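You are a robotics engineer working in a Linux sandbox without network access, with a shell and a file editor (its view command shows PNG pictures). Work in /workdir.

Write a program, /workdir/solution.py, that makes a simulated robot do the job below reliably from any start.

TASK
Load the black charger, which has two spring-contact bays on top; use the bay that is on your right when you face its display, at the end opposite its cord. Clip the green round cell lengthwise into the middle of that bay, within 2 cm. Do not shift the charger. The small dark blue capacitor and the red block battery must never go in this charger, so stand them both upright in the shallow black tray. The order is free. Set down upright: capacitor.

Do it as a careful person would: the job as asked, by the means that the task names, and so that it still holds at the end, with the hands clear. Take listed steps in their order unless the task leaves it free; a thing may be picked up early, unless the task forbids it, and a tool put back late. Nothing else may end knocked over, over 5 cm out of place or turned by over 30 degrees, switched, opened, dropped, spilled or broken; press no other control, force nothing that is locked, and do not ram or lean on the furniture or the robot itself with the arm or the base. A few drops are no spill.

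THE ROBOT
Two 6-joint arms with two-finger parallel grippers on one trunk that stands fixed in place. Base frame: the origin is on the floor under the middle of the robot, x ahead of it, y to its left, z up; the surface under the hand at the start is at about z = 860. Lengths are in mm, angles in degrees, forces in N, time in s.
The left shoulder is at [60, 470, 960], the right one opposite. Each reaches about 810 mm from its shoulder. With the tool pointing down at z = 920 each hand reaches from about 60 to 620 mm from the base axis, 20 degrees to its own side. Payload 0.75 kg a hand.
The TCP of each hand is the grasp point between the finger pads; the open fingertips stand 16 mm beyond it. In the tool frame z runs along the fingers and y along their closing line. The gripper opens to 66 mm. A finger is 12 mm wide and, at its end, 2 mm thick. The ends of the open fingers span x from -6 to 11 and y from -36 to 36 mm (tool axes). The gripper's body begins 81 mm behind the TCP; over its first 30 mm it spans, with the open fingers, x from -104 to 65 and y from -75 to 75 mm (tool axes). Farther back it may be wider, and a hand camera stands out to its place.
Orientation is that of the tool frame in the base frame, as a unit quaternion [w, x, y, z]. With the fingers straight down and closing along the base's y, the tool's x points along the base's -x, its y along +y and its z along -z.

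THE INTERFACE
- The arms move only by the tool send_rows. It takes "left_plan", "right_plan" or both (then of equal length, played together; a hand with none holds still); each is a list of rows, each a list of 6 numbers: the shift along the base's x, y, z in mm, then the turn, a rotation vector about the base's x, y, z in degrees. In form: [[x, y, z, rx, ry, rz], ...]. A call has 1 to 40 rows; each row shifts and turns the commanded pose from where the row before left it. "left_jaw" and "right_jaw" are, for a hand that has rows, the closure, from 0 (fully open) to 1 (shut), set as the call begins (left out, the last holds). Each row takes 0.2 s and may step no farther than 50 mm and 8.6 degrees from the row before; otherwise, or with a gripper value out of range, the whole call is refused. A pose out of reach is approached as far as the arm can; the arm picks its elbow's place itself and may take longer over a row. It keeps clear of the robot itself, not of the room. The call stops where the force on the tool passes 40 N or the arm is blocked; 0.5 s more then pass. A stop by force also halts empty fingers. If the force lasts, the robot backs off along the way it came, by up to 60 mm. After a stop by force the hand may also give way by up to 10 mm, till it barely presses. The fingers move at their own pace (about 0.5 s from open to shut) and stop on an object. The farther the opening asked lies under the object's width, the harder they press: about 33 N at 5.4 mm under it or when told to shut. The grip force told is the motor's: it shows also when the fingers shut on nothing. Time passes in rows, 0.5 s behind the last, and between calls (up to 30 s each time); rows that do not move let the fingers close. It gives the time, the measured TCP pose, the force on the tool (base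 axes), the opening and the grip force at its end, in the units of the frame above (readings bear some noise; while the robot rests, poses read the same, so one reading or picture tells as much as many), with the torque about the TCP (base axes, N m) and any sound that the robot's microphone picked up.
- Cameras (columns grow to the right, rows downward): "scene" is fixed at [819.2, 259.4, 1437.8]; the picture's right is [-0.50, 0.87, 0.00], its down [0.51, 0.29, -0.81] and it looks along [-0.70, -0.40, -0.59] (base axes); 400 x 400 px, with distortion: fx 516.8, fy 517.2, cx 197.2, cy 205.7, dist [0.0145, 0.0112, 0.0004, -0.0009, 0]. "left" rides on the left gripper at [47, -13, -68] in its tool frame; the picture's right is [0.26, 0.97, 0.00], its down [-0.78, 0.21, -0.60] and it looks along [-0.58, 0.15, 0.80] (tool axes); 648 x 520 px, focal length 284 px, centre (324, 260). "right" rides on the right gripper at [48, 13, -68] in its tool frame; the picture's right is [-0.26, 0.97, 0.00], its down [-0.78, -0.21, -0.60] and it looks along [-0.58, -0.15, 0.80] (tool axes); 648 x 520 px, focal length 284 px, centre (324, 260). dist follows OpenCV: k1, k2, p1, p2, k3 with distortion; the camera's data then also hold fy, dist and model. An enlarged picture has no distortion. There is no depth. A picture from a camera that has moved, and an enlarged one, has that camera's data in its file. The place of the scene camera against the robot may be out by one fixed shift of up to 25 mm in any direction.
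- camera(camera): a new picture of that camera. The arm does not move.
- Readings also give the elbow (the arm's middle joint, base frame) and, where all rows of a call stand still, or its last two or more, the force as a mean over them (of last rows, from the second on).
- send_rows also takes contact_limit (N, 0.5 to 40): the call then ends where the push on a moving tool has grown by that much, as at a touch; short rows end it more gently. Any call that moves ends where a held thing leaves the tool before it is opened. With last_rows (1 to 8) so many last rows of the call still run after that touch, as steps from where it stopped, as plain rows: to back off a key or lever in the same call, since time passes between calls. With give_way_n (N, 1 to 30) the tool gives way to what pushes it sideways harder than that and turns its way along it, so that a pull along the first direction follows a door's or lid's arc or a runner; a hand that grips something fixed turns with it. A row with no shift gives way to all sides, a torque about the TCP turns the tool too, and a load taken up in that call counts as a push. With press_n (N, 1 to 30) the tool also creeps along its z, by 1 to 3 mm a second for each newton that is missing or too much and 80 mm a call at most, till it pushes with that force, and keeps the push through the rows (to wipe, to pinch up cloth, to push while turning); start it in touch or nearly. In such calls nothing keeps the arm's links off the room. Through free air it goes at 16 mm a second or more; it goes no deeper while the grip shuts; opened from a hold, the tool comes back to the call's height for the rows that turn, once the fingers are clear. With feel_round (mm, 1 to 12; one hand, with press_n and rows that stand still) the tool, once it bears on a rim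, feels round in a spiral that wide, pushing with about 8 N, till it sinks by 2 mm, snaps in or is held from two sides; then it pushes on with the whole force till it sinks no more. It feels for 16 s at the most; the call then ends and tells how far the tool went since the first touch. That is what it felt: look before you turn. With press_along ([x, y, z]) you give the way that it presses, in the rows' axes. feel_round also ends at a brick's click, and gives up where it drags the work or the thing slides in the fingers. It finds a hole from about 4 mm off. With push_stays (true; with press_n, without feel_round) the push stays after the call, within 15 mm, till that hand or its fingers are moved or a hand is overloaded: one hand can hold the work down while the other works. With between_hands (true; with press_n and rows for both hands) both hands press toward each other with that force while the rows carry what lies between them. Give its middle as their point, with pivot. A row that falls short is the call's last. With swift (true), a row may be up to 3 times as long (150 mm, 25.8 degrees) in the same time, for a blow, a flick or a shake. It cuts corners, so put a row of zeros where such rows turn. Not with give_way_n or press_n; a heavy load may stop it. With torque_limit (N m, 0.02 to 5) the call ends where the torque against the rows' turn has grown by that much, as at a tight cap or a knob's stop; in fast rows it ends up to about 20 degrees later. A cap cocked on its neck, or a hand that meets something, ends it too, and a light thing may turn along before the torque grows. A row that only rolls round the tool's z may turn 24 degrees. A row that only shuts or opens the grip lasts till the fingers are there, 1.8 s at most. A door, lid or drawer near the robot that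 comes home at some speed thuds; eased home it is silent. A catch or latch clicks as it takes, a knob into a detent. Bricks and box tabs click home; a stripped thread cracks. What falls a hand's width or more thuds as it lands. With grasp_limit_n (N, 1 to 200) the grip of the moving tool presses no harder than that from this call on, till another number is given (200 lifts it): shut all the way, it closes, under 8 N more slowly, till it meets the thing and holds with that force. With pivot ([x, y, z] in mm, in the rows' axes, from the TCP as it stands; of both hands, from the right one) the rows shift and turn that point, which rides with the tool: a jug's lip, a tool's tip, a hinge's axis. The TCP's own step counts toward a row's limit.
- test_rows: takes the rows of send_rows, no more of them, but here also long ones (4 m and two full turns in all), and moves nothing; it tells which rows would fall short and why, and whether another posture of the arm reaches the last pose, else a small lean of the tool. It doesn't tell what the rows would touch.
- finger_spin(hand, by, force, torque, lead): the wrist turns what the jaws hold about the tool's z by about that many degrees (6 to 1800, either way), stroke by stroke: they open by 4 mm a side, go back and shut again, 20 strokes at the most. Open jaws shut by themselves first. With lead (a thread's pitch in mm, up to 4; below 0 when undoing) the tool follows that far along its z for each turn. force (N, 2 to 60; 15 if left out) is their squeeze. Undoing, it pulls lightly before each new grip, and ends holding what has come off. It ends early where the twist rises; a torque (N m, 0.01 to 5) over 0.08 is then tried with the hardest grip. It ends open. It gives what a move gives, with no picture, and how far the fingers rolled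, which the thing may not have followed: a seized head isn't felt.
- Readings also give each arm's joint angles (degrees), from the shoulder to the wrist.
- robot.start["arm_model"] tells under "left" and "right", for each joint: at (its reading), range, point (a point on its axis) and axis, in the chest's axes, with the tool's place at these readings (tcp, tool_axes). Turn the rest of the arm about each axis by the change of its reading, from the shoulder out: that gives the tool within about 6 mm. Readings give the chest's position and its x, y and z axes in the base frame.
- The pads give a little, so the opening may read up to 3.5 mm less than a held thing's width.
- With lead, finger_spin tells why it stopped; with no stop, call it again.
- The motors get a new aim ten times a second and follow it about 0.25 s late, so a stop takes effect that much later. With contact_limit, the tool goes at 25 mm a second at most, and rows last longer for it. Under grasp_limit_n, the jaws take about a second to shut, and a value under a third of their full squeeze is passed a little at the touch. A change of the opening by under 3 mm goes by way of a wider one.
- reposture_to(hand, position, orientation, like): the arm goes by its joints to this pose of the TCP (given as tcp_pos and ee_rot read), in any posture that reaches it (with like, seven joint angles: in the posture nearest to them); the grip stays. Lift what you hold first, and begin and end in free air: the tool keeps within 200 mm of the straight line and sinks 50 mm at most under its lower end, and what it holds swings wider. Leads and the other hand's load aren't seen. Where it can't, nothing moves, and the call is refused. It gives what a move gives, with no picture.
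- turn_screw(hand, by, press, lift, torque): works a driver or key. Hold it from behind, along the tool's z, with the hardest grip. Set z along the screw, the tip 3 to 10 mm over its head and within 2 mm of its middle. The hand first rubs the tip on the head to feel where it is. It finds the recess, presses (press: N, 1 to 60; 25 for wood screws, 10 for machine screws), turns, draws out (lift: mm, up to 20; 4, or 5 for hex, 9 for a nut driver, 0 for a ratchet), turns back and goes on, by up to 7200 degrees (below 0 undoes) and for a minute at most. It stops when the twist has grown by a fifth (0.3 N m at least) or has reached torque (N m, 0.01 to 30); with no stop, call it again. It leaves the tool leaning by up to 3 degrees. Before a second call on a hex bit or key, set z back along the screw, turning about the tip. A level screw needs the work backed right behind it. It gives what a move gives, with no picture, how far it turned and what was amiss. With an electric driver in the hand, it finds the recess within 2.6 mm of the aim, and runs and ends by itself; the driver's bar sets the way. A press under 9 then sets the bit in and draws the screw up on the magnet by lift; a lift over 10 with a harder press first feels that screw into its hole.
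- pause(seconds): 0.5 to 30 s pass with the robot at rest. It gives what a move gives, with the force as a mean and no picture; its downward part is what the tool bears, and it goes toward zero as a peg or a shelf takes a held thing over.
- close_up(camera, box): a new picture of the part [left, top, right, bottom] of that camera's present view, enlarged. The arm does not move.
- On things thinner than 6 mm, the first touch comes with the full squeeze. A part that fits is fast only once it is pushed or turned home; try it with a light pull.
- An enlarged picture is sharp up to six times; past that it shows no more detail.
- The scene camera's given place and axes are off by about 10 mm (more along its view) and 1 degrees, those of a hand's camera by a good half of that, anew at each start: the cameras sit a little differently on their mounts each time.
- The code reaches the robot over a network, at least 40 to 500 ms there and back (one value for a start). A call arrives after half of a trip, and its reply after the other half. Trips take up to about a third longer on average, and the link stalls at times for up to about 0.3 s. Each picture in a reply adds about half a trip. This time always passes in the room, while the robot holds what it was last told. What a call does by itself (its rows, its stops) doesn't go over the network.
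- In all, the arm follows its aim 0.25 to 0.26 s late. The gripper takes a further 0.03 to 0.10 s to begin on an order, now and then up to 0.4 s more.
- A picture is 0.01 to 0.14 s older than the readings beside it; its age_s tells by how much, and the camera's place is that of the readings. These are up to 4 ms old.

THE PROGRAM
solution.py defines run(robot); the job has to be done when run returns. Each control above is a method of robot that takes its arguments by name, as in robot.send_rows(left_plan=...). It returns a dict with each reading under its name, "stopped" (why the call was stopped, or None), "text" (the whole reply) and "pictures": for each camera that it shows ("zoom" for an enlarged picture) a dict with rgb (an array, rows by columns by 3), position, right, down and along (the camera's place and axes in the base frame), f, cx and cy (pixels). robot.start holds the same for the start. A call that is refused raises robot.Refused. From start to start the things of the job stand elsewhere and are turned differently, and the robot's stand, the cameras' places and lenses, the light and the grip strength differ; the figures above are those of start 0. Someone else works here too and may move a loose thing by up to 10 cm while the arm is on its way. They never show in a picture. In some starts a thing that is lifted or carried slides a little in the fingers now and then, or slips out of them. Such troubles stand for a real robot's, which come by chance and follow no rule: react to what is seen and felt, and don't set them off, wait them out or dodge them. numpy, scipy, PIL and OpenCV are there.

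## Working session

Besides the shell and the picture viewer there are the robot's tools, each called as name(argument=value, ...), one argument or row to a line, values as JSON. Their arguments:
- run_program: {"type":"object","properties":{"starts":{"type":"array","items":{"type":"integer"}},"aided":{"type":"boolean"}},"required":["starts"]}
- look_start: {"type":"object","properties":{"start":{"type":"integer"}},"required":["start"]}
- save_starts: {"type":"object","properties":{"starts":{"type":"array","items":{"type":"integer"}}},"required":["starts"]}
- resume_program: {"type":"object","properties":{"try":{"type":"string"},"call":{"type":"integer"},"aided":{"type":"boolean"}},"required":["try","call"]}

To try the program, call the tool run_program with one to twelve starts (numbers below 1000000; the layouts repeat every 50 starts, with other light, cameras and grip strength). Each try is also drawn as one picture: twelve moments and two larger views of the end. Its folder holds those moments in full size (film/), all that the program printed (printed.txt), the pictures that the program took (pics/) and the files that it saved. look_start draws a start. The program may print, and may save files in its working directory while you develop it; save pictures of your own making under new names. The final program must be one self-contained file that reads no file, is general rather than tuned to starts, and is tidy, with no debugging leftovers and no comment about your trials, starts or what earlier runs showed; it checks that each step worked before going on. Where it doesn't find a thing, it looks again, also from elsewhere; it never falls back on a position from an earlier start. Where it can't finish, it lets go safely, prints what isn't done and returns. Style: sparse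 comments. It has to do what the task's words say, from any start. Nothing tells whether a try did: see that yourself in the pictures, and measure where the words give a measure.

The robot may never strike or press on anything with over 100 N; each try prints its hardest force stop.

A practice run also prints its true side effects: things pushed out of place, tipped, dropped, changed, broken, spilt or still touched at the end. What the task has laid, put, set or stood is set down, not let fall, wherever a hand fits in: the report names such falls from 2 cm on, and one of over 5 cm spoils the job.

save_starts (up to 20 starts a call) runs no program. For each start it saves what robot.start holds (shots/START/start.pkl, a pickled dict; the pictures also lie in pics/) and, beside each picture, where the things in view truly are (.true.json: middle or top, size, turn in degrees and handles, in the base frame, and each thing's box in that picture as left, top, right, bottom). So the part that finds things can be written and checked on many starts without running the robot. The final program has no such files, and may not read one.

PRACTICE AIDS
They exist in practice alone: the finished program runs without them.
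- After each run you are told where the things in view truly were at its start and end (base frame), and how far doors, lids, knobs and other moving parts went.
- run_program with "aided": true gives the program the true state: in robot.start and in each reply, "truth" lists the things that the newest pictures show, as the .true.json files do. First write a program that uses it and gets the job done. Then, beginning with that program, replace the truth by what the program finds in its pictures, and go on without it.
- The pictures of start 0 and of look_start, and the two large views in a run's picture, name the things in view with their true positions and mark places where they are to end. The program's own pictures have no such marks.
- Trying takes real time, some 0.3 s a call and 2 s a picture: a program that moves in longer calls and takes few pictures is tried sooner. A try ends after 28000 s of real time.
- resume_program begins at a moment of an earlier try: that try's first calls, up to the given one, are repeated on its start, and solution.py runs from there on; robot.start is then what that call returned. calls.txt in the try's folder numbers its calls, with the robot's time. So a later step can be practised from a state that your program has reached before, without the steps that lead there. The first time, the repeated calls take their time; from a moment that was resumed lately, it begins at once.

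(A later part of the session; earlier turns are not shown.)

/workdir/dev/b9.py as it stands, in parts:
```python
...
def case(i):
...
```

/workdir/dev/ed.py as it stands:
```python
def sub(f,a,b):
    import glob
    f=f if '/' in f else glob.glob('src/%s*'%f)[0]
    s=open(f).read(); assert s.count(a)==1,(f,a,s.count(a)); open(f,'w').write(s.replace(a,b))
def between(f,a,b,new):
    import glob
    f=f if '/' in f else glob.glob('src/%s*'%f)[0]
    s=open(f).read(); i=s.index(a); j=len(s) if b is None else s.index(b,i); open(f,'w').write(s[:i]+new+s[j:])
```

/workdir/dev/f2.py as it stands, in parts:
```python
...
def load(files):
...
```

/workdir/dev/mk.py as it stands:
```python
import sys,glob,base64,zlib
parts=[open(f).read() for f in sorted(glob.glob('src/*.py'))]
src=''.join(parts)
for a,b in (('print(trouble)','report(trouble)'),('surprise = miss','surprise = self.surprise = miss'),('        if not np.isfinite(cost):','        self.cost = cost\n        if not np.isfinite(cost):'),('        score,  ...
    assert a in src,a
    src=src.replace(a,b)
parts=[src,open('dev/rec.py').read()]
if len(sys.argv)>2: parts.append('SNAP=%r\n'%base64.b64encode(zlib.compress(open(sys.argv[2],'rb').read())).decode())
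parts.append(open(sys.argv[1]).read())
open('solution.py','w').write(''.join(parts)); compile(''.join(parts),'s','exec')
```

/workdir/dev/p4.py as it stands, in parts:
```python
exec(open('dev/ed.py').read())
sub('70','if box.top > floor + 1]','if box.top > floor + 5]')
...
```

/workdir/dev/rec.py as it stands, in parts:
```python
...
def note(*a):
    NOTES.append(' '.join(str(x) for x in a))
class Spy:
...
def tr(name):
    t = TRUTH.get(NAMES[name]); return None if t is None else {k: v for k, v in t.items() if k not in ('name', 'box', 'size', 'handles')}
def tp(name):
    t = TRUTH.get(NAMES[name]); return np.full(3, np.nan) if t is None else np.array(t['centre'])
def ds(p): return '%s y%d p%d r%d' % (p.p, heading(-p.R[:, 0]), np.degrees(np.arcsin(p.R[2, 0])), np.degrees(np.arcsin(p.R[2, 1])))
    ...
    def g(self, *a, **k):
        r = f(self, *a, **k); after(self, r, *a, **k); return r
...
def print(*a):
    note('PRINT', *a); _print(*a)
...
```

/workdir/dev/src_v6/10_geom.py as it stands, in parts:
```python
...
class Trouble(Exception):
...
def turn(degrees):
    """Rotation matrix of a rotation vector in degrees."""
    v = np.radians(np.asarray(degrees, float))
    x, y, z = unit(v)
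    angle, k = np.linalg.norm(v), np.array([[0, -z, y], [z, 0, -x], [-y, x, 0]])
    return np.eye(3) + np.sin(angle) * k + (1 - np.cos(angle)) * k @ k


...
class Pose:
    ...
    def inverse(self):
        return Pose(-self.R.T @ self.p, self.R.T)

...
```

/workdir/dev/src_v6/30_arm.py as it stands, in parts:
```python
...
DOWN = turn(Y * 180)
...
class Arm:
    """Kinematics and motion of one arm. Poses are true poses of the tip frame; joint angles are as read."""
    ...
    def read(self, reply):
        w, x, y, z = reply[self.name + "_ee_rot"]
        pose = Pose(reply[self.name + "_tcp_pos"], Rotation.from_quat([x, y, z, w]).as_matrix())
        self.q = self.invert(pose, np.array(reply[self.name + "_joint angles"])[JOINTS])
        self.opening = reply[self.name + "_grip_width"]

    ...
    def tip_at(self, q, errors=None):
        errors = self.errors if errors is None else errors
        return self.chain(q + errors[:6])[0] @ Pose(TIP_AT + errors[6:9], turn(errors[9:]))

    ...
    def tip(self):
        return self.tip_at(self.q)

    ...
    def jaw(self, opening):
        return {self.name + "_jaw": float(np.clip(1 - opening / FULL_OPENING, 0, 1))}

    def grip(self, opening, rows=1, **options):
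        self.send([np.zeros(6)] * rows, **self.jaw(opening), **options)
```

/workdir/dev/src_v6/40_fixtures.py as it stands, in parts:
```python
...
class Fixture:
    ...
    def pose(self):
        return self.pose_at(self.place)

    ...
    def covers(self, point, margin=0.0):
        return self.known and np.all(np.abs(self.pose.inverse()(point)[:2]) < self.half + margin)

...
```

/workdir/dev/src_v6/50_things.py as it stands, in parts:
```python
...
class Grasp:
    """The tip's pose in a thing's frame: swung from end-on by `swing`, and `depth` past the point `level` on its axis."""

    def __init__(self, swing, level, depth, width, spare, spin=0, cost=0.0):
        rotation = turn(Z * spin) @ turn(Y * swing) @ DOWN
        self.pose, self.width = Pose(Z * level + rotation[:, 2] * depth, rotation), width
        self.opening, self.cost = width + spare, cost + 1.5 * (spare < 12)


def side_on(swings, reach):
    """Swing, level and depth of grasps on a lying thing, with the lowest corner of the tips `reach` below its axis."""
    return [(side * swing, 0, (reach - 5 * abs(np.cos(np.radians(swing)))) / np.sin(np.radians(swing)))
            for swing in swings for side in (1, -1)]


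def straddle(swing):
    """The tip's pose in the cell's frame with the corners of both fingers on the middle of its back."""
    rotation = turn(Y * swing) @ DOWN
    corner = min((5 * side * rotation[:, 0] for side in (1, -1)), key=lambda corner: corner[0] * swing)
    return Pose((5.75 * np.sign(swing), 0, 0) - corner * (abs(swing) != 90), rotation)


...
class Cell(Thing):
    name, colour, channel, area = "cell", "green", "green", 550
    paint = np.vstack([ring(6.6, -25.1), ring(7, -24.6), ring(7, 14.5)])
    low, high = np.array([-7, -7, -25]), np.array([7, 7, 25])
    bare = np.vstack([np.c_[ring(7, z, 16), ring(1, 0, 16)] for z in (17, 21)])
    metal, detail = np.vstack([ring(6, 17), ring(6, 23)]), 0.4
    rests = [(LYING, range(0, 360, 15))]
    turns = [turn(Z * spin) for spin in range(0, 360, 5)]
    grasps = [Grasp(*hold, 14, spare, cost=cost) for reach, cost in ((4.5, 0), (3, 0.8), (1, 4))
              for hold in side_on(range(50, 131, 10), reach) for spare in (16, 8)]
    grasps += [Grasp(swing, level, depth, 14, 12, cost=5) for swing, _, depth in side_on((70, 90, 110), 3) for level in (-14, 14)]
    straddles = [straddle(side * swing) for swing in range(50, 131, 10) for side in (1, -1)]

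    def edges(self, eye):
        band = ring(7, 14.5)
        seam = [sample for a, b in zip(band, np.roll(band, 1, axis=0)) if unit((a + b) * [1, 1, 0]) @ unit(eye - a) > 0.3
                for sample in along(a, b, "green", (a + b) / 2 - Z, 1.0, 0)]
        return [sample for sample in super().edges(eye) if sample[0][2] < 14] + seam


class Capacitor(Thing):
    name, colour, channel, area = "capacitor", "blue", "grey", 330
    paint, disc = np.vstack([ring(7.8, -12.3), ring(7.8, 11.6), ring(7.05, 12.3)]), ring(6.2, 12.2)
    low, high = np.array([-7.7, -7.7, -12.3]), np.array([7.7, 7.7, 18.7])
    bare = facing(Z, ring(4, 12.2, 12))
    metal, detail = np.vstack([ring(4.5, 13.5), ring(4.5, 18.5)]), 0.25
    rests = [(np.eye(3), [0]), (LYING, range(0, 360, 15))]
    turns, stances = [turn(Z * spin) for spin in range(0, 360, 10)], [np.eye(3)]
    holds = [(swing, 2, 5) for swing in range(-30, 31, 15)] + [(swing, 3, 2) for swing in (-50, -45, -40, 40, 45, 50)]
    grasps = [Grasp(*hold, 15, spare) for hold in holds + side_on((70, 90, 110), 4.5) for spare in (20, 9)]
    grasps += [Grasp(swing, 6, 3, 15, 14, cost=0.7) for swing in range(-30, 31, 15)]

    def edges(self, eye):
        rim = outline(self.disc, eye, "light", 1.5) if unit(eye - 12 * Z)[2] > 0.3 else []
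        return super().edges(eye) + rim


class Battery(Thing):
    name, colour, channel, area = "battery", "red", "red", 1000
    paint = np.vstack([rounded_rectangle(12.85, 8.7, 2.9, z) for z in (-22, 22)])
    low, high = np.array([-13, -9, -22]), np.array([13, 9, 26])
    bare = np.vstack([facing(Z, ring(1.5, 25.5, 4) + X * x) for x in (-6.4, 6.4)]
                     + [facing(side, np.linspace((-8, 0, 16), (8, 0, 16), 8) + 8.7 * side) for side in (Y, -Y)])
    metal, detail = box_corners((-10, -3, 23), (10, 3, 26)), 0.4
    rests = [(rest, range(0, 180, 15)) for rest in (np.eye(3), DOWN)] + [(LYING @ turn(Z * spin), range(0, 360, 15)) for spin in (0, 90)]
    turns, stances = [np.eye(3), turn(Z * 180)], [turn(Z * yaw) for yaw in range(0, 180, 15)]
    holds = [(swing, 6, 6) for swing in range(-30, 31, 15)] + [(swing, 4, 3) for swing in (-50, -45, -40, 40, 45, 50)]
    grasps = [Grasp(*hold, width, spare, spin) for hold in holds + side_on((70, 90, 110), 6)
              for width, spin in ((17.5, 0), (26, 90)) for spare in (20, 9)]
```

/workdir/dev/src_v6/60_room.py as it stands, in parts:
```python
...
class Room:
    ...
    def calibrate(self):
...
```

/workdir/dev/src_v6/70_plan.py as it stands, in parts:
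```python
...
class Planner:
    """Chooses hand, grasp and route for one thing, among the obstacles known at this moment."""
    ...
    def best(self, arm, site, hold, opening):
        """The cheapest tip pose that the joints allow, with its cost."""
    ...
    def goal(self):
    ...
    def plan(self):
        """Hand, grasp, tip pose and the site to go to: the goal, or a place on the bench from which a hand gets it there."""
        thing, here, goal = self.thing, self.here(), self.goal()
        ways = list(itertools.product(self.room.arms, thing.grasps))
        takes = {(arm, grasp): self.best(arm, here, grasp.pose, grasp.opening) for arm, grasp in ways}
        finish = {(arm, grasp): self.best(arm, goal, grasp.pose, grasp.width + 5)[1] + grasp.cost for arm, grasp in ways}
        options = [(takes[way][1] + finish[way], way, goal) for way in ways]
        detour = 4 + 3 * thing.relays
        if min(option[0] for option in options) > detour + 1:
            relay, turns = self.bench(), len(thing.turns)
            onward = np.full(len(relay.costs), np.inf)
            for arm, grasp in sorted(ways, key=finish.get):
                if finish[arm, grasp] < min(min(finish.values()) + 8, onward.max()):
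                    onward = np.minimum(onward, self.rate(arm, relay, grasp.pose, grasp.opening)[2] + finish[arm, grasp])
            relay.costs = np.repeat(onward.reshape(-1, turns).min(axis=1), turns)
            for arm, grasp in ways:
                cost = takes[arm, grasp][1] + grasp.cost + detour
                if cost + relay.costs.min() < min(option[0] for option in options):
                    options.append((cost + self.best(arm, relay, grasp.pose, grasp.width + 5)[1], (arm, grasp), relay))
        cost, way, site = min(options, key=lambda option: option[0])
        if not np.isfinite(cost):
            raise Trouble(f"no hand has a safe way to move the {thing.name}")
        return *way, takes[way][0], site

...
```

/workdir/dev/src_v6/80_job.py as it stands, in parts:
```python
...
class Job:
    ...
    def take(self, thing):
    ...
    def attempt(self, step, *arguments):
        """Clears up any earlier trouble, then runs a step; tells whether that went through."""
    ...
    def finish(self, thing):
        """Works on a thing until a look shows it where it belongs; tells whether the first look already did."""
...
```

```bash
cd /workdir && cat > /tmp/p.py <<'EOF'
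exec(open('dev/ed.py').read())
sub('50','''    """The tip's pose in a thing's frame: swung from end-on by `swing`, and `depth` past the point `level` on its axis."""

    def __init__(self, swing, level, depth, width, spare, spin=0, cost=0.0):
        rotation = turn(Z * spin) @ turn(Y * swing) @ DOWN
''','''    """The tip's pose in a thing's frame: swung from end-on by `swing`, and `depth` past the point `level` on its axis."""

    def __init__(self, swing, level, depth, width, spare, spin=0, roll=0, cost=0.0):
        rotation = turn(Z * spin) @ turn(Y * swing) @ DOWN @ turn(Z * roll)
''')
sub('50','''def straddle(swing):''','''def near_wall(sides, end):
    """Narrow, shallow grasps at the middle and the ends of a lying thing; `sides` are its widths, each with its spin."""
    return [Grasp(swing, level, depth, width, 7, spin, cost=12) for swing, _, depth in side_on((70, 90, 110), 1)
            for level in (-end, 0, end) for width, spin in sides]


def straddle(swing):''')
sub('50','''    straddles = [''','''    last_resorts = near_wall([(14, 0)], 20) + [Grasp(90, 0, 3, 50, 10, roll=90, cost=10), Grasp(90, 0, 3, 50, 10, roll=-90, cost=10)]
    straddles = [''')
sub('50','''    grasps += [Grasp(swing, 6, 3, 15, 14, cost=0.7) for swing in range(-30, 31, 15)]
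''','''    grasps += [Grasp(swing, 6, 3, 15, 14, cost=0.7) for swing in range(-30, 31, 15)]
    last_resorts = near_wall([(15, 0)], 8)
''')
sub('50','''              for width, spin in ((17.5, 0), (26, 90)) for spare in (20, 9)]
''','''              for width, spin in ((17.5, 0), (26, 90)) for spare in (20, 9)]
    last_resorts = near_wall([(17.5, 0), (26, 90)], 17)
    last_resorts += [Grasp(90, 2, 3, 47, 11, spin, roll, cost=10) for spin in range(0, 360, 15) for roll in (90, -90)]
''')
sub('70','''        takes = {(arm, grasp): self.best(arm, here, grasp.pose, grasp.opening) for arm, grasp in ways}
''','''        take = functools.cache(lambda arm, grasp: self.best(arm, here, grasp.pose, grasp.opening))
''')
sub('70','''        options = [(takes[way][1] + finish[way], way, goal) for way in ways]''','''        options = [(take(*way)[1] + finish[way], way, goal) for way in ways]''')
sub('70','''            for arm, grasp in ways:
                cost = takes[arm, grasp][1] + grasp.cost + detour
                if cost + relay.costs.min() < min(option[0] for option in options):
                    options.append((cost + self.best(arm, relay, grasp.pose, grasp.width + 5)[1], (arm, grasp), relay))
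''','''            for grasp, arm in itertools.product(thing.grasps + thing.last_resorts, self.room.arms):
                room_for = min(option[0] for option in options) - relay.costs.min() - grasp.cost - detour
                if room_for > 0 and take(arm, grasp)[1] < room_for:
                    cost = take(arm, grasp)[1] + grasp.cost + detour + self.best(arm, relay, grasp.pose, grasp.width + 5)[1]
                    options.append((cost, (arm, grasp), relay))
''')
sub('70','return *way, takes[way][0], site','return *way, take(*way)[0], site')
EOF
python3 /tmp/p.py && cat > dev/b10.py <<'EOF'
import sys
argv0=sys.argv; sys.argv=argv0[:1]
exec(open('dev/b9.py').read().split("if __name__=='__main__':\n  res")[0])
bad=0
for i in map(int,argv0[1:]):
    room,T,key,text=case(i); out=[]; t=time.time()
    for leg in range(3):
        P=Planner(room,T)
        try: arm,g,tip,site=P.plan()
        except Trouble as e: out.append('NONE'); bad+=1; break
        end,c=P.best(arm,site,g.pose,g.width+5); out.append(arm.name[0]+':'+site.kind+' w%d'%g.width+'*'*(g in T.last_resorts)); T.pose=end@g.pose.inverse()
        if site.kind!='bench': break
        T.relays+=1
    print(i,text,out,'%.1fs'%(time.time()-t),flush=True)
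print('bad',bad)
EOF
A=$(grep "^[0-9]" /tmp/a1.txt | cut -d' ' -f1); B=$(grep "^[0-9]" /tmp/a2.txt | cut -d' ' -f1)
(timeout 570 python3 dev/b10.py $A > /tmp/b1.txt 2>&1 & timeout 570 python3 dev/b10.py $B > /tmp/b2.txt 2>&1; wait); cat /tmp/b1.txt /tmp/b2.txt | grep "NONE\|bad\|Error"; head -12 /tmp/b1.txt; python3 --version
```

```text
29 37 capacitor in tray rel [ 7. 39.] abs [ 387. -111.  872.] yaw -176 gap 3.3 ['NONE'] 2.4s
88 20 capacitor in tray rel [-32.  35.] abs [ 348. -115.  872.] yaw 21 gap 1.6 ['NONE'] 2.6s
90 26 capacitor in tray rel [40. 38.] abs [ 420. -162.  872.] yaw -176 gap 5.0 ['NONE'] 1.9s
93 38 capacitor in tray rel [ 20. -37.] abs [ 450. -287.  872.] yaw -4 gap 4.8 ['NONE'] 1.4s
94 1 capacitor in tray rel [-1. 40.] abs [ 429. -160.  872.] yaw -172 gap 2.0 ['NONE'] 1.7s
96 33 capacitor in tray rel [ 8. 37.] abs [ 438. -163.  872.] yaw 176 gap 5.1 ['NONE'] 2.1s
99 38 capacitor in tray rel [52. 34.] abs [ 482. -216.  872.] yaw -153 gap 4.2 ['NONE'] 2.0s
131 18 capacitor in tray rel [27. 31.] abs [ 407. -169.  872.] yaw 36 gap 3.2 ['NONE'] 2.7s
147 2 capacitor in tray rel [ 47. -20.] abs [ 427. -220.  872.] yaw 36 gap 4.5 ['NONE'] 2.7s
158 16 capacitor in tray rel [38. 40.] abs [ 418. -110.  872.] yaw -15 gap 0.2 ['NONE'] 3.3s
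187 22 battery in tray rel [-56. -23.] abs [ 324. -273.  877.] yaw -82 gap 1.2 ['NONE'] 2.7s
bad 11
253 23 capacitor near tray rel [-67. -65.] abs [ 313. -315.  868.] yaw -175 gap 1.6 ['NONE'] 2.1s
266 15 battery near charger rel [ 3. 68.] abs [483.  68. 873.] yaw 29 gap 1.0 ['NONE'] 1.8s
305 12 capacitor in tray rel [ 44. -31.] abs [ 424. -281.  872.] yaw 53 gap 5.4 ['NONE'] 2.1s
326 8 capacitor near charger rel [-71.  -5.] abs [359.  45. 868.] yaw 62 gap 13.8 ['NONE'] 2.3s
365 3 capacitor in tray rel [ 47. -27.] abs [ 477. -277.  872.] yaw 26 gap 3.7 ['NONE'] 2.2s
397 36 capacitor in tray rel [-32. -25.] abs [ 348. -225.  872.] yaw 156 gap 14.2 ['NONE'] 2.1s
451 29 battery near charger rel [ 2. 77.] abs [482.  77. 869.] yaw 172 gap 12.8 ['NONE'] 1.8s
bad 7
3 32 battery near charger rel [-67. -20.] abs [363.  30. 873.] yaw 57 gap 3.7 ['l:bench w17*', 'r:tray w17'] 5.0s
10 31 battery near charger rel [-63.  35.] abs [367.  85. 873.] yaw 53 gap 2.8 ['l:bench w47*', 'r:tray w17'] 3.4s
22 30 battery near tray rel [-95. -26.] abs [ 285. -176.  873.] yaw -73 gap 4.1 ['r:bench w47*', 'r:tray w17'] 4.7s
29 37 capacitor in tray rel [ 7. 39.] abs [ 387. -111.  872.] yaw -176 gap 3.3 ['NONE'] 2.4s
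32 35 capacitor near tray rel [-21. -70.] abs [ 359. -320.  868.] yaw -161 gap 3.3 ['r:bench w15*', 'r:tray w15'] 4.1s
65 6 capacitor near tray rel [-13.  71.] abs [ 367. -179.  868.] yaw -171 gap 6.0 ['r:bench w15*', 'r:tray w15'] 4.8s
72 38 battery near tray rel [-92.  53.] abs [ 338. -197.  873.] yaw 60 gap 5.2 ['r:bench w47*', 'r:tray w17'] 3.4s
80 36 battery near tray rel [-80.  65.] abs [ 300. -135.  873.] yaw -170 gap 2.1 ['r:bench w47*', 'r:tray w17'] 5.2s
88 20 capacitor in tray rel [-32.  35.] abs [ 348. -115.  872.] yaw 21 gap 1.6 ['NONE'] 2.6s
90 26 capacitor in tray rel [40. 38.] abs [ 420. -162.  872.] yaw -176 gap 5.0 ['NONE'] 1.9s
93 38 capacitor in tray rel [ 20. -37.] abs [ 450. -287.  872.] yaw -4 gap 4.8 ['NONE'] 1.4s
94 1 capacitor in tray rel [-1. 40.] abs [ 429. -160.  872.] yaw -172 gap 2.0 ['NONE'] 1.7s
Python 3.13.15
```

```bash
cd /workdir && cat > /tmp/p.py <<'EOF'
exec(open('dev/ed.py').read())
between('50','def near_wall(','def straddle(','''def near_wall(sides, end):
    """Narrow, shallow grasps at the middle and the ends of a lying thing; `sides` are its widths, each with its spin."""
    return [Grasp(swing, level, depth, width, 7, spin, cost=12) for swing, _, depth in side_on((70, 90, 110), 1)
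            for level in (-end, 0, end) for width, spin in sides]


def over_ends(level, length, spins=(0,), cost=10):
    return [Grasp(90, level, 3, length, 11, spin, roll, cost) for spin in spins for roll in (90, -90)]


''')
sub('50','[Grasp(90, 0, 3, 50, 10, roll=90, cost=10), Grasp(90, 0, 3, 50, 10, roll=-90, cost=10)]','over_ends(0, 50)')
sub('50','near_wall([(15, 0)], 8)','near_wall([(15, 0)], 8) + over_ends(3, 29, cost=25)')
sub('50','''17)
    last_resorts += [Grasp(90, 2, 3, 47, 11, spin, roll, cost=10) for spin in range(0, 360, 15) for roll in (90, -90)]
''','''17) + over_ends(2, 47, range(0, 180, 15))
''')
EOF
python3 /tmp/p.py && cat > dev/e13.py <<'EOF'

# ======== stress: drops near the tray's rim, battery and capacitor only
STRESS = dict(rng=None, drops={}, armed=False)
def rng(robot):
    if STRESS['rng'] is None: STRESS['rng'] = np.random.default_rng(int(abs(robot.start['right_tcp_pos'][0] * 10) + robot.start['pictures']['scene']['rgb'].sum() % 1000))
    return STRESS['rng']
_route = Planner.route
def route(s, arm, held, goal):
    t = s.room.tray
    STRESS['armed'] = t if STRESS['drops'].get(arm.load.name, 0) < 2 and t.covers(goal.p, 10) and not t.covers(arm.tip.p, 10) else None
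    return _route(s, arm, held, goal)
Planner.route = route
_play = Arm.play
def play(s, path, *a, **k):
    if STRESS['armed']:
        t, STRESS['armed'] = STRESS['armed'], False; STRESS['drops'][s.load.name] = STRESS['drops'].get(s.load.name, 0) + 1
        m = rng(s.robot).uniform(-25, 25)
        cut = next((i for i, q in enumerate(path) if t.covers(s.tip_at(q)(s.held.p), m)), len(path) - 1) + 1
        _play(s, path[:cut]); note('DROP', s.robot.n, s.load.name, ds(s.tip), t.pose.inverse()(s.tip(s.held.p)))
        STRESS['fell'] = s.load
        _play(s, (path[cut:cut + 1] or path[-1:]), **s.jaw(s.opening + 10)); s.grip(0, rows=3)
        raise Trouble('dropped on purpose')
    return _play(s, path, *a, **k)
Arm.play = play
_check = Job.check
def check(s, t):
    try: _check(s, t)
    finally:
        if STRESS.get('fell') is t: STRESS['fell'] = None; note('FELL', t.name, tp(t.name) - tp('tray'), tr(t.name))
Job.check = check
def work(self):
    room = self.room; room.calibrate()
    for thing in room.things[::-1]: self.attempt(room.search, thing)
    for _ in range(2):
        if all([self.finish(thing) for thing in room.things[:2]]): break
Job.work = work
ATTEMPTS = 7
EOF
python3 dev/mk.py dev/e13.py
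```

```text
(no output)
```

run_program(
  starts=[200,201,202,204,206,208,216,217],
  aided=true,
)

```text
start 200: the program ran to its end; ended at 568 s after 305 calls; force stops 0; side effects: none; picture: runs/032_start200/film.png
truly, at the start (base frame, mm): rechargeable cell middle [368.0, -72.0, 867.0], turned 0.0 degrees; right charger bay top [448.0, 50.0, 896.0], turned 0.0 degrees; capacitor middle [279.0, 98.0, 875.0], turned 64.0 degrees; antistatic tray top [380.0, -200.0, 863.0], turned 0.0 degrees; block battery middle [362.0, 200.0, 884.0], turned 26.0 degrees; left contact spring middle [413.0, 25.0, 903.0], slid to -0.0 (shut 0.0, open 3.0); antistatic tray middle [380.0, -200.0, 871.0], turned 0.0 degrees; cell charger middle [430.0, 50.0, 883.0], turned 0.0 degrees; right contact spring middle [448.0, 25.0, 903.0], slid to -0.0 (shut 0.0, open 3.0); cell charger cord middle [451.0, 202.0, 878.0]; supply lead plug middle [538.0, 0.0, 863.0], turned -90.0 degrees; antistatic brush middle [490.0, 220.0, 868.0], turned 0.0 degrees; cell charger plug middle [440.0, 300.0, 881.0], turned 0.0 degrees; cleaning cloth middle [318.0, 368.0, 861.0]; four-port controller board middle [576.0, -324.0, 882.0], turned -90.0 degrees; blue audio board middle [535.0, 282.0, 865.0], turned -98.0 degrees
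truly, at the end (base frame, mm): rechargeable cell middle [368.0, -72.0, 867.0], turned 0.0 degrees; right charger bay top [448.0, 50.0, 896.0], turned 0.0 degrees; capacitor middle [413.0, -198.0, 879.0], turned 90.0 degrees; antistatic tray top [380.0, -199.0, 863.0], turned 0.0 degrees; block battery middle [347.0, -198.0, 888.0], turned 179.0 degrees; cleaning cloth middle [318.0, 368.0, 861.0]; cell charger plug middle [440.0, 300.0, 881.0], turned 0.0 degrees; antistatic tray middle [380.0, -199.0, 871.0], turned 0.0 degrees; cell charger cord middle [451.0, 202.0, 878.0]; lab beaker middle [525.0, 440.0, 907.0], turned -90.0 degrees; antistatic brush middle [490.0, 220.0, 868.0], turned 0.0 degrees; jug of flux cleaner middle [505.0, 550.0, 923.0], turned 0.0 degrees; blue audio board middle [535.0, 282.0, 865.0], turned -98.0 degrees; four-port controller board middle [576.0, -324.0, 882.0], turned -90.0 degrees; card loader board middle [590.0, -463.0, 882.0], turned -88.0 degrees; disc hub middle [620.0, -453.0, 919.0], turned to -0.0 degrees (shut 0.0, open 360.0)
truly, parts that move: left contact spring slides from 0 (shut) to 3 (open) mm: -0 at the start, -0 to -0 on the way, -0 at the end; right contact spring slides from 0 (shut) to 3 (open) mm: -0 at the start, -0 to -0 on the way, -0 at the end; ultrasonic bath power switch turns from -12 (shut) to 12 (open) degrees: -12 at the start, -12 to -12 on the way, -12 at the end; fan push switch slides from 0 (shut) to 3 (open) mm: -0 at the start, -0 to -0 on the way, -0 at the end; disc hub turns from 0 (shut) to 360 (open) degrees: -0 at the start, -0 to -0 on the way, -0 at the end; bath start button slides from 0 (shut) to 2 (open) mm: -0 at the start, -0 to -0 on the way, -0 at the end; reset lever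 turns from 0 (shut) to 22 (open) degrees: -0 at the start, -0 to -0 on the way, -0 at the end
TROUBLE 106 dropped on purpose
TROUBLE 184 dropped on purpose
TROUBLE 244 dropped on purpose
Done: the battery in the tray
Done: the capacitor in the tray
NOT done: the cell in the charger

start 201: the program ran to its end; ended at 811 s after 493 calls; force stops 0; side effects: block battery tipped; block battery was let fall 3 cm into its place; picture: runs/032_start201/film.png
truly, at the start (base frame, mm): rechargeable cell middle [330.0, -137.0, 867.0], turned 0.0 degrees; right charger bay top [498.0, 50.0, 896.0], turned 0.0 degrees; capacitor middle [420.0, 139.0, 875.0], turned -126.0 degrees; antistatic tray top [430.0, -200.0, 863.0], turned 0.0 degrees; block battery middle [390.0, 232.0, 884.0], turned -89.0 degrees; antistatic tray middle [430.0, -200.0, 871.0], turned 0.0 degrees; cell charger middle [480.0, 50.0, 883.0], turned 0.0 degrees; cell charger cord middle [501.0, 202.0, 878.0]; antistatic brush middle [540.0, 220.0, 868.0], turned 0.0 degrees; cleaning cloth middle [368.0, 368.0, 861.0]; supply lead plug middle [588.0, 0.0, 863.0], turned -90.0 degrees; blue audio board middle [585.0, 282.0, 865.0], turned -98.0 degrees; four-port controller board middle [626.0, -324.0, 882.0], turned -90.0 degrees; supply lead middle [666.0, 99.0, 863.0]
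truly, at the end (base frame, mm): rechargeable cell middle [330.0, -137.0, 867.0], turned 0.0 degrees; right charger bay top [498.0, 50.0, 896.0], turned 0.0 degrees; capacitor middle [388.0, -201.0, 879.0], turned 82.0 degrees; antistatic tray top [416.0, -201.0, 863.0], turned 0.0 degrees; block battery middle [359.0, -178.0, 884.0], turned -90.0 degrees; cleaning cloth middle [368.0, 368.0, 861.0]; antistatic tray middle [416.0, -201.0, 871.0], turned 0.0 degrees; cell charger plug middle [490.0, 300.0, 881.0], turned 0.0 degrees; cell charger cord middle [501.0, 202.0, 878.0]; lab beaker middle [575.0, 440.0, 907.0], turned -90.0 degrees; antistatic brush middle [540.0, 220.0, 868.0], turned 0.0 degrees; jug of flux cleaner middle [556.0, 550.0, 923.0], turned 0.0 degrees; four-port controller board middle [626.0, -324.0, 882.0], turned -90.0 degrees; blue audio board middle [585.0, 282.0, 865.0], turned -98.0 degrees; card loader board middle [640.0, -463.0, 882.0], turned -88.0 degrees; disc hub middle [670.0, -453.0, 919.0], turned to -0.0 degrees (shut 0.0, open 360.0)
truly, parts that move: ultrasonic bath power switch turns from -12 (shut) to 12 (open) degrees: -12 at the start, -12 to -12 on the way, -12 at the end; voltage dial turns from 0 (shut) to 240 (open) degrees: 0 at the start, 0 to 0 on the way, 0 at the end; output button slides from 0 (shut) to 2 (open) mm: -0 at the start, -0 to -0 on the way, -0 at the end; left contact spring slides from 0 (shut) to 3 (open) mm: -0 at the start, -0 to -0 on the way, -0 at the end; right contact spring slides from 0 (shut) to 3 (open) mm: -0 at the start, -0 to -0 on the way, -0 at the end; fan push switch slides from 0 (shut) to 3 (open) mm: -0 at the start, -0 to -0 on the way, -0 at the end; disc hub turns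 from 0 (shut) to 360 (open) degrees: -0 at the start, -0 to -0 on the way, -0 at the end; reset lever turns from 0 (shut) to 22 (open) degrees: -0 at the start, -0 to -0 on the way, -0 at the end
TROUBLE 99 dropped on purpose
TROUBLE 203 the battery wasn't found
TROUBLE 251 dropped on purpose
TROUBLE 412 the battery wasn't found
TROUBLE 486 the battery wasn't found
NOT done: the battery in the tray
Done: the capacitor in the tray
NOT done: the cell in the charger

start 202: the program ran to its end; ended at 430 s after 298 calls; force stops 0; side effects: none; picture: runs/032_start202/film.png
truly, at the start (base frame, mm): rechargeable cell middle [272.0, -95.0, 867.0], turned 0.0 degrees; right charger bay top [448.0, 50.0, 896.0], turned 0.0 degrees; capacitor middle [343.0, 130.0, 875.0], turned -89.0 degrees; antistatic tray top [380.0, -200.0, 863.0], turned 0.0 degrees; block battery middle [295.0, 262.0, 884.0], turned -139.0 degrees; antistatic tray middle [380.0, -200.0, 871.0], turned 0.0 degrees; left contact spring middle [413.0, 25.0, 903.0], slid to -0.0 (shut 0.0, open 3.0); cell charger cord middle [451.0, 202.0, 878.0]; cell charger middle [430.0, 50.0, 883.0], turned 0.0 degrees; right contact spring middle [448.0, 25.0, 903.0], slid to -0.0 (shut 0.0, open 3.0); cell charger plug middle [440.0, 300.0, 881.0], turned 0.0 degrees; antistatic brush middle [490.0, 220.0, 868.0], turned 0.0 degrees; cleaning cloth middle [318.0, 368.0, 861.0]; supply lead plug middle [538.0, 0.0, 863.0], turned -90.0 degrees; blue audio board middle [535.0, 282.0, 865.0], turned -98.0 degrees; four-port controller board middle [576.0, -324.0, 882.0], turned -90.0 degrees
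truly, at the end (base frame, mm): rechargeable cell middle [272.0, -95.0, 867.0], turned 0.0 degrees; right charger bay top [448.0, 50.0, 896.0], turned 0.0 degrees; capacitor middle [426.0, -200.0, 879.0], turned -122.0 degrees; antistatic tray top [380.0, -200.0, 863.0], turned 0.0 degrees; block battery middle [349.0, -179.0, 888.0], turned 180.0 degrees; cleaning cloth middle [318.0, 368.0, 861.0]; cell charger plug middle [440.0, 300.0, 881.0], turned 0.0 degrees; antistatic tray middle [380.0, -200.0, 871.0], turned 0.0 degrees; cell charger cord middle [451.0, 202.0, 878.0]; lab beaker middle [525.0, 440.0, 907.0], turned -90.0 degrees; antistatic brush middle [490.0, 220.0, 868.0], turned 0.0 degrees; four-port controller board middle [576.0, -324.0, 882.0], turned -90.0 degrees; card loader board middle [590.0, -463.0, 882.0], turned -88.0 degrees; disc hub middle [620.0, -453.0, 919.0], turned to -0.0 degrees (shut 0.0, open 360.0); cell charger middle [430.0, 50.0, 883.0], turned 0.0 degrees; fan push switch middle [630.0, -291.0, 903.0], slid to -0.0 (shut 0.0, open 3.0)
truly, parts that move: left contact spring slides from 0 (shut) to 3 (open) mm: -0 at the start, -0 to -0 on the way, -0 at the end; right contact spring slides from 0 (shut) to 3 (open) mm: -0 at the start, -0 to -0 on the way, -0 at the end; ultrasonic bath power switch turns from -12 (shut) to 12 (open) degrees: -12 at the start, -12 to -12 on the way, -12 at the end; fan push switch slides from 0 (shut) to 3 (open) mm: -0 at the start, -0 to -0 on the way, -0 at the end; disc hub turns from 0 (shut) to 360 (open) degrees: -0 at the start, -0 to -0 on the way, -0 at the end; reset lever turns from 0 (shut) to 22 (open) degrees: -0 at the start, -0 to -0 on the way, -0 at the end
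TROUBLE 96 dropped on purpose
TROUBLE 155 dropped on purpose
TROUBLE 219 dropped on purpose
Done: the battery in the tray
Done: the capacitor in the tray
NOT done: the cell in the charger

start 204: the program ran to its end; ended at 550 s after 402 calls; force stops 0; side effects: none; picture: runs/032_start204/film.png
truly, at the start (base frame, mm): rechargeable cell middle [345.0, -18.0, 867.0], turned 0.0 degrees; right charger bay top [498.0, 50.0, 896.0], turned 0.0 degrees; capacitor middle [424.0, 177.0, 875.0], turned -88.0 degrees; antistatic tray top [430.0, -200.0, 863.0], turned 0.0 degrees; block battery middle [383.0, 264.0, 884.0], turned 73.0 degrees; cell charger middle [480.0, 50.0, 883.0], turned 0.0 degrees; cell charger cord middle [501.0, 202.0, 878.0]; cell charger plug middle [490.0, 300.0, 881.0], turned 0.0 degrees; antistatic brush middle [540.0, 220.0, 868.0], turned 0.0 degrees; antistatic tray middle [430.0, -200.0, 871.0], turned 0.0 degrees; cleaning cloth middle [368.0, 368.0, 861.0]; supply lead plug middle [588.0, 0.0, 863.0], turned -90.0 degrees; blue audio board middle [585.0, 282.0, 865.0], turned -98.0 degrees; supply lead middle [666.0, 99.0, 863.0]; lab beaker middle [575.0, 440.0, 907.0], turned -90.0 degrees; ultrasonic bath power switch middle [667.0, 374.0, 891.0], turned to -12.0 degrees (shut -12.0, open 12.0)
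truly, at the end (base frame, mm): rechargeable cell middle [345.0, -18.0, 867.0], turned 0.0 degrees; right charger bay top [498.0, 50.0, 896.0], turned 0.0 degrees; capacitor middle [462.0, -202.0, 879.0], turned 169.0 degrees; antistatic tray top [431.0, -201.0, 863.0], turned 0.0 degrees; block battery middle [399.0, -201.0, 888.0], turned 14.0 degrees; cleaning cloth middle [368.0, 368.0, 861.0]; cell charger plug middle [490.0, 300.0, 881.0], turned 0.0 degrees; antistatic tray middle [431.0, -201.0, 871.0], turned 0.0 degrees; cell charger cord middle [501.0, 202.0, 878.0]; antistatic brush middle [540.0, 220.0, 868.0], turned 0.0 degrees; four-port controller board middle [626.0, -324.0, 882.0], turned -90.0 degrees; card loader board middle [640.0, -463.0, 882.0], turned -88.0 degrees; cell charger middle [480.0, 50.0, 883.0], turned 0.0 degrees; disc hub middle [670.0, -453.0, 919.0], turned to -0.0 degrees (shut 0.0, open 360.0); left contact spring middle [463.0, 25.0, 903.0], slid to -0.0 (shut 0.0, open 3.0)
truly, parts that move: ultrasonic bath power switch turns from -12 (shut) to 12 (open) degrees: -12 at the start, -12 to -12 on the way, -12 at the end; voltage dial turns from 0 (shut) to 240 (open) degrees: 0 at the start, 0 to 0 on the way, 0 at the end; left contact spring slides from 0 (shut) to 3 (open) mm: -0 at the start, -0 to -0 on the way, -0 at the end; right contact spring slides from 0 (shut) to 3 (open) mm: -0 at the start, -0 to -0 on the way, -0 at the end; fan push switch slides from 0 (shut) to 3 (open) mm: -0 at the start, -0 to -0 on the way, -0 at the end; reset lever turns from 0 (shut) to 22 (open) degrees: -0 at the start, -0 to -0 on the way, -0 at the end; disc hub turns from 0 (shut) to 360 (open) degrees: -0 at the start,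 -0 to -0 on the way, -0 at the end; output button slides from 0 (shut) to 2 (open) mm: -0 at the start, -0 to -0 on the way, -0 at the end
TROUBLE 94 dropped on purpose
TROUBLE 114 no hand has a safe way to move the battery
TROUBLE 119 no hand has a safe way to move the battery
TROUBLE 189 dropped on purpose
TROUBLE 249 dropped on purpose
TROUBLE 361 dropped on purpose
Done: the battery in the tray
Done: the capacitor in the tray
NOT done: the cell in the charger

start 206: the program ran to its end; ended at 338 s after 211 calls; force stops 0; side effects: none; picture: runs/032_start206/film.png
truly, at the start (base frame, mm): rechargeable cell middle [295.0, -157.0, 867.0], turned 0.0 degrees; right charger bay top [448.0, 0.0, 896.0], turned 0.0 degrees; capacitor middle [411.0, 113.0, 875.0], turned 53.0 degrees; antistatic tray top [380.0, -250.0, 863.0], turned 0.0 degrees; block battery middle [259.0, 218.0, 884.0], turned 20.0 degrees; left contact spring middle [413.0, -25.0, 903.0], slid to -0.0 (shut 0.0, open 3.0); cell charger middle [430.0, 0.0, 883.0], turned 0.0 degrees; right contact spring middle [448.0, -25.0, 903.0], slid to -0.0 (shut 0.0, open 3.0); cell charger cord middle [451.0, 152.0, 878.0]; antistatic tray middle [380.0, -250.0, 871.0], turned 0.0 degrees; cell charger plug middle [440.0, 250.0, 881.0], turned 0.0 degrees; antistatic brush middle [490.0, 170.0, 868.0], turned 0.0 degrees; cleaning cloth middle [318.0, 318.0, 861.0]; supply lead plug middle [538.0, -50.0, 863.0], turned -90.0 degrees; blue audio board middle [535.0, 232.0, 865.0], turned -98.0 degrees; supply lead middle [616.0, 49.0, 863.0]
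truly, at the end (base frame, mm): rechargeable cell middle [295.0, -157.0, 867.0], turned 0.0 degrees; right charger bay top [448.0, 0.0, 896.0], turned 0.0 degrees; capacitor middle [388.0, -219.0, 879.0], turned 51.0 degrees; antistatic tray top [380.0, -250.0, 863.0], turned 0.0 degrees; block battery middle [349.0, -252.0, 888.0], turned 105.0 degrees; cleaning cloth middle [318.0, 318.0, 861.0]; antistatic tray middle [380.0, -250.0, 871.0], turned 0.0 degrees; cell charger plug middle [440.0, 250.0, 881.0], turned 0.0 degrees; lab beaker middle [525.0, 390.0, 907.0], turned -90.0 degrees; jug of flux cleaner middle [506.0, 500.0, 923.0], turned 0.0 degrees; cell charger cord middle [451.0, 152.0, 878.0]; four-port controller board middle [576.0, -374.0, 882.0], turned -90.0 degrees; antistatic brush middle [490.0, 170.0, 868.0], turned 0.0 degrees; blue audio board middle [535.0, 232.0, 865.0], turned -98.0 degrees; card loader board middle [590.0, -513.0, 882.0], turned -88.0 degrees; fan push switch middle [630.0, -341.0, 903.0], slid to -0.0 (shut 0.0, open 3.0)
truly, parts that move: left contact spring slides from 0 (shut) to 3 (open) mm: -0 at the start, -0 to -0 on the way, -0 at the end; right contact spring slides from 0 (shut) to 3 (open) mm: -0 at the start, -0 to -0 on the way, -0 at the end; fan push switch slides from 0 (shut) to 3 (open) mm: -0 at the start, -0 to -0 on the way, -0 at the end; ultrasonic bath power switch turns from -12 (shut) to 12 (open) degrees: -12 at the start, -12 to -12 on the way, -12 at the end; disc hub turns from 0 (shut) to 360 (open) degrees: -0 at the start, -0 to -0 on the way, -0 at the end; fan rotor turns from 0 (shut) to 360 (open) degrees: 0 at the start, 0 to 0 on the way, 0 at the end; reset lever turns from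 0 (shut) to 22 (open) degrees: -0 at the start, -0 to -0 on the way, -0 at the end; voltage dial turns from 0 (shut) to 240 (open) degrees: 0 at the start, 0 to 0 on the way, 0 at the end
TROUBLE 99 dropped on purpose
TROUBLE 192 dropped on purpose
Done: the battery in the tray
Done: the capacitor in the tray
NOT done: the cell in the charger

start 208: the program ran to its end; ended at 779 s after 566 calls; force stops 0; side effects: none; picture: runs/032_start208/film.png
truly, at the start (base frame, mm): rechargeable cell middle [337.0, 51.0, 867.0], turned 0.0 degrees; right charger bay top [448.0, 50.0, 896.0], turned 0.0 degrees; capacitor middle [221.0, 134.0, 875.0], turned 25.0 degrees; antistatic tray top [380.0, -200.0, 863.0], turned 0.0 degrees; block battery middle [272.0, 215.0, 884.0], turned 150.0 degrees; antistatic tray middle [380.0, -200.0, 871.0], turned 0.0 degrees; left contact spring middle [413.0, 25.0, 903.0], slid to -0.0 (shut 0.0, open 3.0); cell charger middle [430.0, 50.0, 883.0], turned 0.0 degrees; cell charger cord middle [451.0, 202.0, 878.0]; cell charger plug middle [440.0, 300.0, 881.0], turned 0.0 degrees; antistatic brush middle [490.0, 220.0, 868.0], turned 0.0 degrees; cleaning cloth middle [318.0, 368.0, 861.0]; supply lead plug middle [538.0, 0.0, 863.0], turned -90.0 degrees; four-port controller board middle [576.0, -324.0, 882.0], turned -90.0 degrees; blue audio board middle [535.0, 282.0, 865.0], turned -98.0 degrees; fan push switch middle [630.0, -291.0, 903.0], slid to -0.0 (shut 0.0, open 3.0)
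truly, at the end (base frame, mm): rechargeable cell middle [337.0, 51.0, 867.0], turned 0.0 degrees; right charger bay top [448.0, 50.0, 896.0], turned 0.0 degrees; capacitor middle [430.0, -199.0, 879.0], turned 119.0 degrees; antistatic tray top [383.0, -200.0, 863.0], turned 0.0 degrees; block battery middle [348.0, -201.0, 888.0], turned -34.0 degrees; cleaning cloth middle [318.0, 368.0, 861.0]; cell charger plug middle [440.0, 300.0, 881.0], turned 0.0 degrees; antistatic tray middle [383.0, -200.0, 871.0], turned 0.0 degrees; cell charger cord middle [451.0, 202.0, 878.0]; antistatic brush middle [490.0, 220.0, 868.0], turned 0.0 degrees; four-port controller board middle [576.0, -324.0, 882.0], turned -90.0 degrees; card loader board middle [590.0, -463.0, 882.0], turned -88.0 degrees; disc hub middle [620.0, -453.0, 919.0], turned to -0.0 degrees (shut 0.0, open 360.0); cell charger middle [430.0, 50.0, 883.0], turned 0.0 degrees; fan push switch middle [630.0, -291.0, 903.0], slid to -0.0 (shut 0.0, open 3.0); silicone soldering mat middle [614.0, -397.0, 864.0], turned -89.0 degrees
truly, parts that move: left contact spring slides from 0 (shut) to 3 (open) mm: -0 at the start, -0 to -0 on the way, -0 at the end; fan push switch slides from 0 (shut) to 3 (open) mm: -0 at the start, -0 to -0 on the way, -0 at the end; ultrasonic bath power switch turns from -12 (shut) to 12 (open) degrees: -12 at the start, -12 to -12 on the way, -12 at the end; disc hub turns from 0 (shut) to 360 (open) degrees: -0 at the start, -0 to -0 on the way, -0 at the end; right contact spring slides from 0 (shut) to 3 (open) mm: -0 at the start, -0 to -0 on the way, -0 at the end; reset lever turns from 0 (shut) to 22 (open) degrees: -0 at the start, -0 to -0 on the way, -0 at the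 end; fan rotor turns from 0 (shut) to 360 (open) degrees: 0 at the start, 0 to 0 on the way, 0 at the end; lens sled slides from 0 (shut) to 11 (open) mm: 0 at the start, 0 to 0 on the way, 0 at the end
TROUBLE 101 dropped on purpose
TROUBLE 287 dropped on purpose
TROUBLE 459 dropped on purpose
TROUBLE 489 dropped on purpose
Done: the battery in the tray
Done: the capacitor in the tray
NOT done: the cell in the charger

start 216: the program ran to its end; ended at 350 s after 226 calls; force stops 0; side effects: none; picture: runs/032_start216/film.png
truly, at the start (base frame, mm): rechargeable cell middle [264.0, -14.0, 867.0], turned 0.0 degrees; right charger bay top [448.0, 100.0, 896.0], turned 0.0 degrees; capacitor middle [263.0, 219.0, 875.0], turned -34.0 degrees; antistatic tray top [380.0, -150.0, 863.0], turned 0.0 degrees; block battery middle [293.0, 296.0, 884.0], turned -83.0 degrees; antistatic tray middle [380.0, -150.0, 871.0], turned 0.0 degrees; cell charger middle [430.0, 100.0, 883.0], turned 0.0 degrees; cell charger cord middle [451.0, 252.0, 878.0]; cell charger plug middle [440.0, 350.0, 881.0], turned 0.0 degrees; antistatic brush middle [490.0, 270.0, 868.0], turned 0.0 degrees; cleaning cloth middle [318.0, 418.0, 861.0]; supply lead plug middle [538.0, 50.0, 863.0], turned -90.0 degrees; blue audio board middle [535.0, 332.0, 865.0], turned -98.0 degrees; supply lead middle [616.0, 149.0, 863.0]; four-port controller board middle [576.0, -274.0, 882.0], turned -90.0 degrees; lab beaker middle [525.0, 490.0, 907.0], turned -90.0 degrees
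truly, at the end (base frame, mm): rechargeable cell middle [264.0, -14.0, 867.0], turned 0.0 degrees; right charger bay top [448.0, 100.0, 896.0], turned 0.0 degrees; capacitor middle [348.0, -149.0, 879.0], turned 124.0 degrees; antistatic tray top [380.0, -150.0, 863.0], turned 0.0 degrees; block battery middle [410.0, -150.0, 888.0], turned 120.0 degrees; cleaning cloth middle [318.0, 418.0, 861.0]; cell charger plug middle [440.0, 350.0, 881.0], turned 0.0 degrees; cell charger cord middle [451.0, 252.0, 878.0]; antistatic brush middle [490.0, 270.0, 868.0], turned 0.0 degrees; antistatic tray middle [380.0, -150.0, 871.0], turned 0.0 degrees; lab beaker middle [525.0, 490.0, 907.0], turned -90.0 degrees; jug of flux cleaner middle [506.0, 600.0, 923.0], turned 0.0 degrees; cell charger middle [430.0, 100.0, 883.0], turned 0.0 degrees; four-port controller board middle [576.0, -274.0, 882.0], turned -90.0 degrees; left contact spring middle [413.0, 75.0, 903.0], slid to -0.0 (shut 0.0, open 3.0); card loader board middle [590.0, -413.0, 882.0], turned -88.0 degrees
truly, parts that move: ultrasonic bath power switch turns from -12 (shut) to 12 (open) degrees: -12 at the start, -12 to -12 on the way, -12 at the end; bath start button slides from 0 (shut) to 2 (open) mm: -0 at the start, -0 to -0 on the way, -0 at the end; voltage dial turns from 0 (shut) to 240 (open) degrees: 0 at the start, 0 to 0 on the way, 0 at the end; left contact spring slides from 0 (shut) to 3 (open) mm: -0 at the start, -0 to -0 on the way, -0 at the end; right contact spring slides from 0 (shut) to 3 (open) mm: -0 at the start, -0 to -0 on the way, -0 at the end; disc hub turns from 0 (shut) to 360 (open) degrees: -0 at the start, -0 to -0 on the way, -0 at the end; fan push switch slides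 from 0 (shut) to 3 (open) mm: -0 at the start, -0 to -0 on the way, -0 at the end; output button slides from 0 (shut) to 2 (open) mm: -0 at the start, -0 to -0 on the way, -0 at the end
TROUBLE 82 dropped on purpose
TROUBLE 172 dropped on purpose
Done: the battery in the tray
Done: the capacitor in the tray
NOT done: the cell in the charger

start 217: the program ran to its end; ended at 401 s after 291 calls; force stops 0; side effects: block battery was let fall 3 cm into its place; picture: runs/032_start217/film.png
truly, at the start (base frame, mm): rechargeable cell middle [309.0, -16.0, 867.0], turned 0.0 degrees; right charger bay top [448.0, 50.0, 896.0], turned 0.0 degrees; capacitor middle [389.0, 139.0, 875.0], turned 65.0 degrees; antistatic tray top [380.0, -200.0, 863.0], turned 0.0 degrees; block battery middle [404.0, 222.0, 884.0], turned -36.0 degrees; antistatic tray middle [380.0, -200.0, 871.0], turned 0.0 degrees; left contact spring middle [413.0, 25.0, 903.0], slid to -0.0 (shut 0.0, open 3.0); cell charger cord middle [451.0, 202.0, 878.0]; cell charger middle [430.0, 50.0, 883.0], turned 0.0 degrees; cell charger plug middle [440.0, 300.0, 881.0], turned 0.0 degrees; antistatic brush middle [490.0, 220.0, 868.0], turned 0.0 degrees; cleaning cloth middle [318.0, 368.0, 861.0]; blue audio board middle [535.0, 282.0, 865.0], turned -98.0 degrees; supply lead plug middle [538.0, 0.0, 863.0], turned -90.0 degrees; four-port controller board middle [576.0, -324.0, 882.0], turned -90.0 degrees; supply lead middle [616.0, 99.0, 863.0]
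truly, at the end (base frame, mm): rechargeable cell middle [309.0, -16.0, 867.0], turned 0.0 degrees; right charger bay top [448.0, 50.0, 896.0], turned 0.0 degrees; capacitor middle [412.0, -200.0, 879.0], turned 0.0 degrees; antistatic tray top [380.0, -200.0, 863.0], turned 0.0 degrees; block battery middle [345.0, -159.0, 888.0], turned 1.0 degrees; cleaning cloth middle [318.0, 368.0, 861.0]; antistatic tray middle [380.0, -200.0, 871.0], turned 0.0 degrees; cell charger cord middle [451.0, 202.0, 878.0]; antistatic brush middle [490.0, 220.0, 868.0], turned 0.0 degrees; four-port controller board middle [576.0, -324.0, 882.0], turned -90.0 degrees; card loader board middle [590.0, -463.0, 882.0], turned -88.0 degrees; disc hub middle [620.0, -453.0, 919.0], turned to -0.0 degrees (shut 0.0, open 360.0); cell charger middle [430.0, 50.0, 883.0], turned 0.0 degrees; fan push switch middle [630.0, -291.0, 903.0], slid to -0.0 (shut 0.0, open 3.0); silicone soldering mat middle [614.0, -397.0, 864.0], turned -89.0 degrees; perforated steel shield middle [623.0, -440.0, 871.0], turned -90.0 degrees
truly, parts that move: left contact spring slides from 0 (shut) to 3 (open) mm: -0 at the start, -0 to -0 on the way, -0 at the end; ultrasonic bath power switch turns from -12 (shut) to 12 (open) degrees: -12 at the start, -12 to -12 on the way, -12 at the end; fan push switch slides from 0 (shut) to 3 (open) mm: -0 at the start, -0 to -0 on the way, -0 at the end; right contact spring slides from 0 (shut) to 3 (open) mm: -0 at the start, -0 to -0 on the way, -0 at the end; disc hub turns from 0 (shut) to 360 (open) degrees: -0 at the start, -0 to -0 on the way, -0 at the end; output button slides from 0 (shut) to 2 (open) mm: -0 at the start, -0 to -0 on the way, -0 at the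 end; reset lever turns from 0 (shut) to 22 (open) degrees: -0 at the start, -0 to -0 on the way, -0 at the end; bench supply power switch turns from -12 (shut) to 12 (open) degrees: -12 at the start, -12 to -12 on the way, -12 at the end
TROUBLE 104 dropped on purpose
TROUBLE 164 dropped on purpose
TROUBLE 214 dropped on purpose
Done: the battery in the tray
Done: the capacitor in the tray
NOT done: the cell in the charger
```

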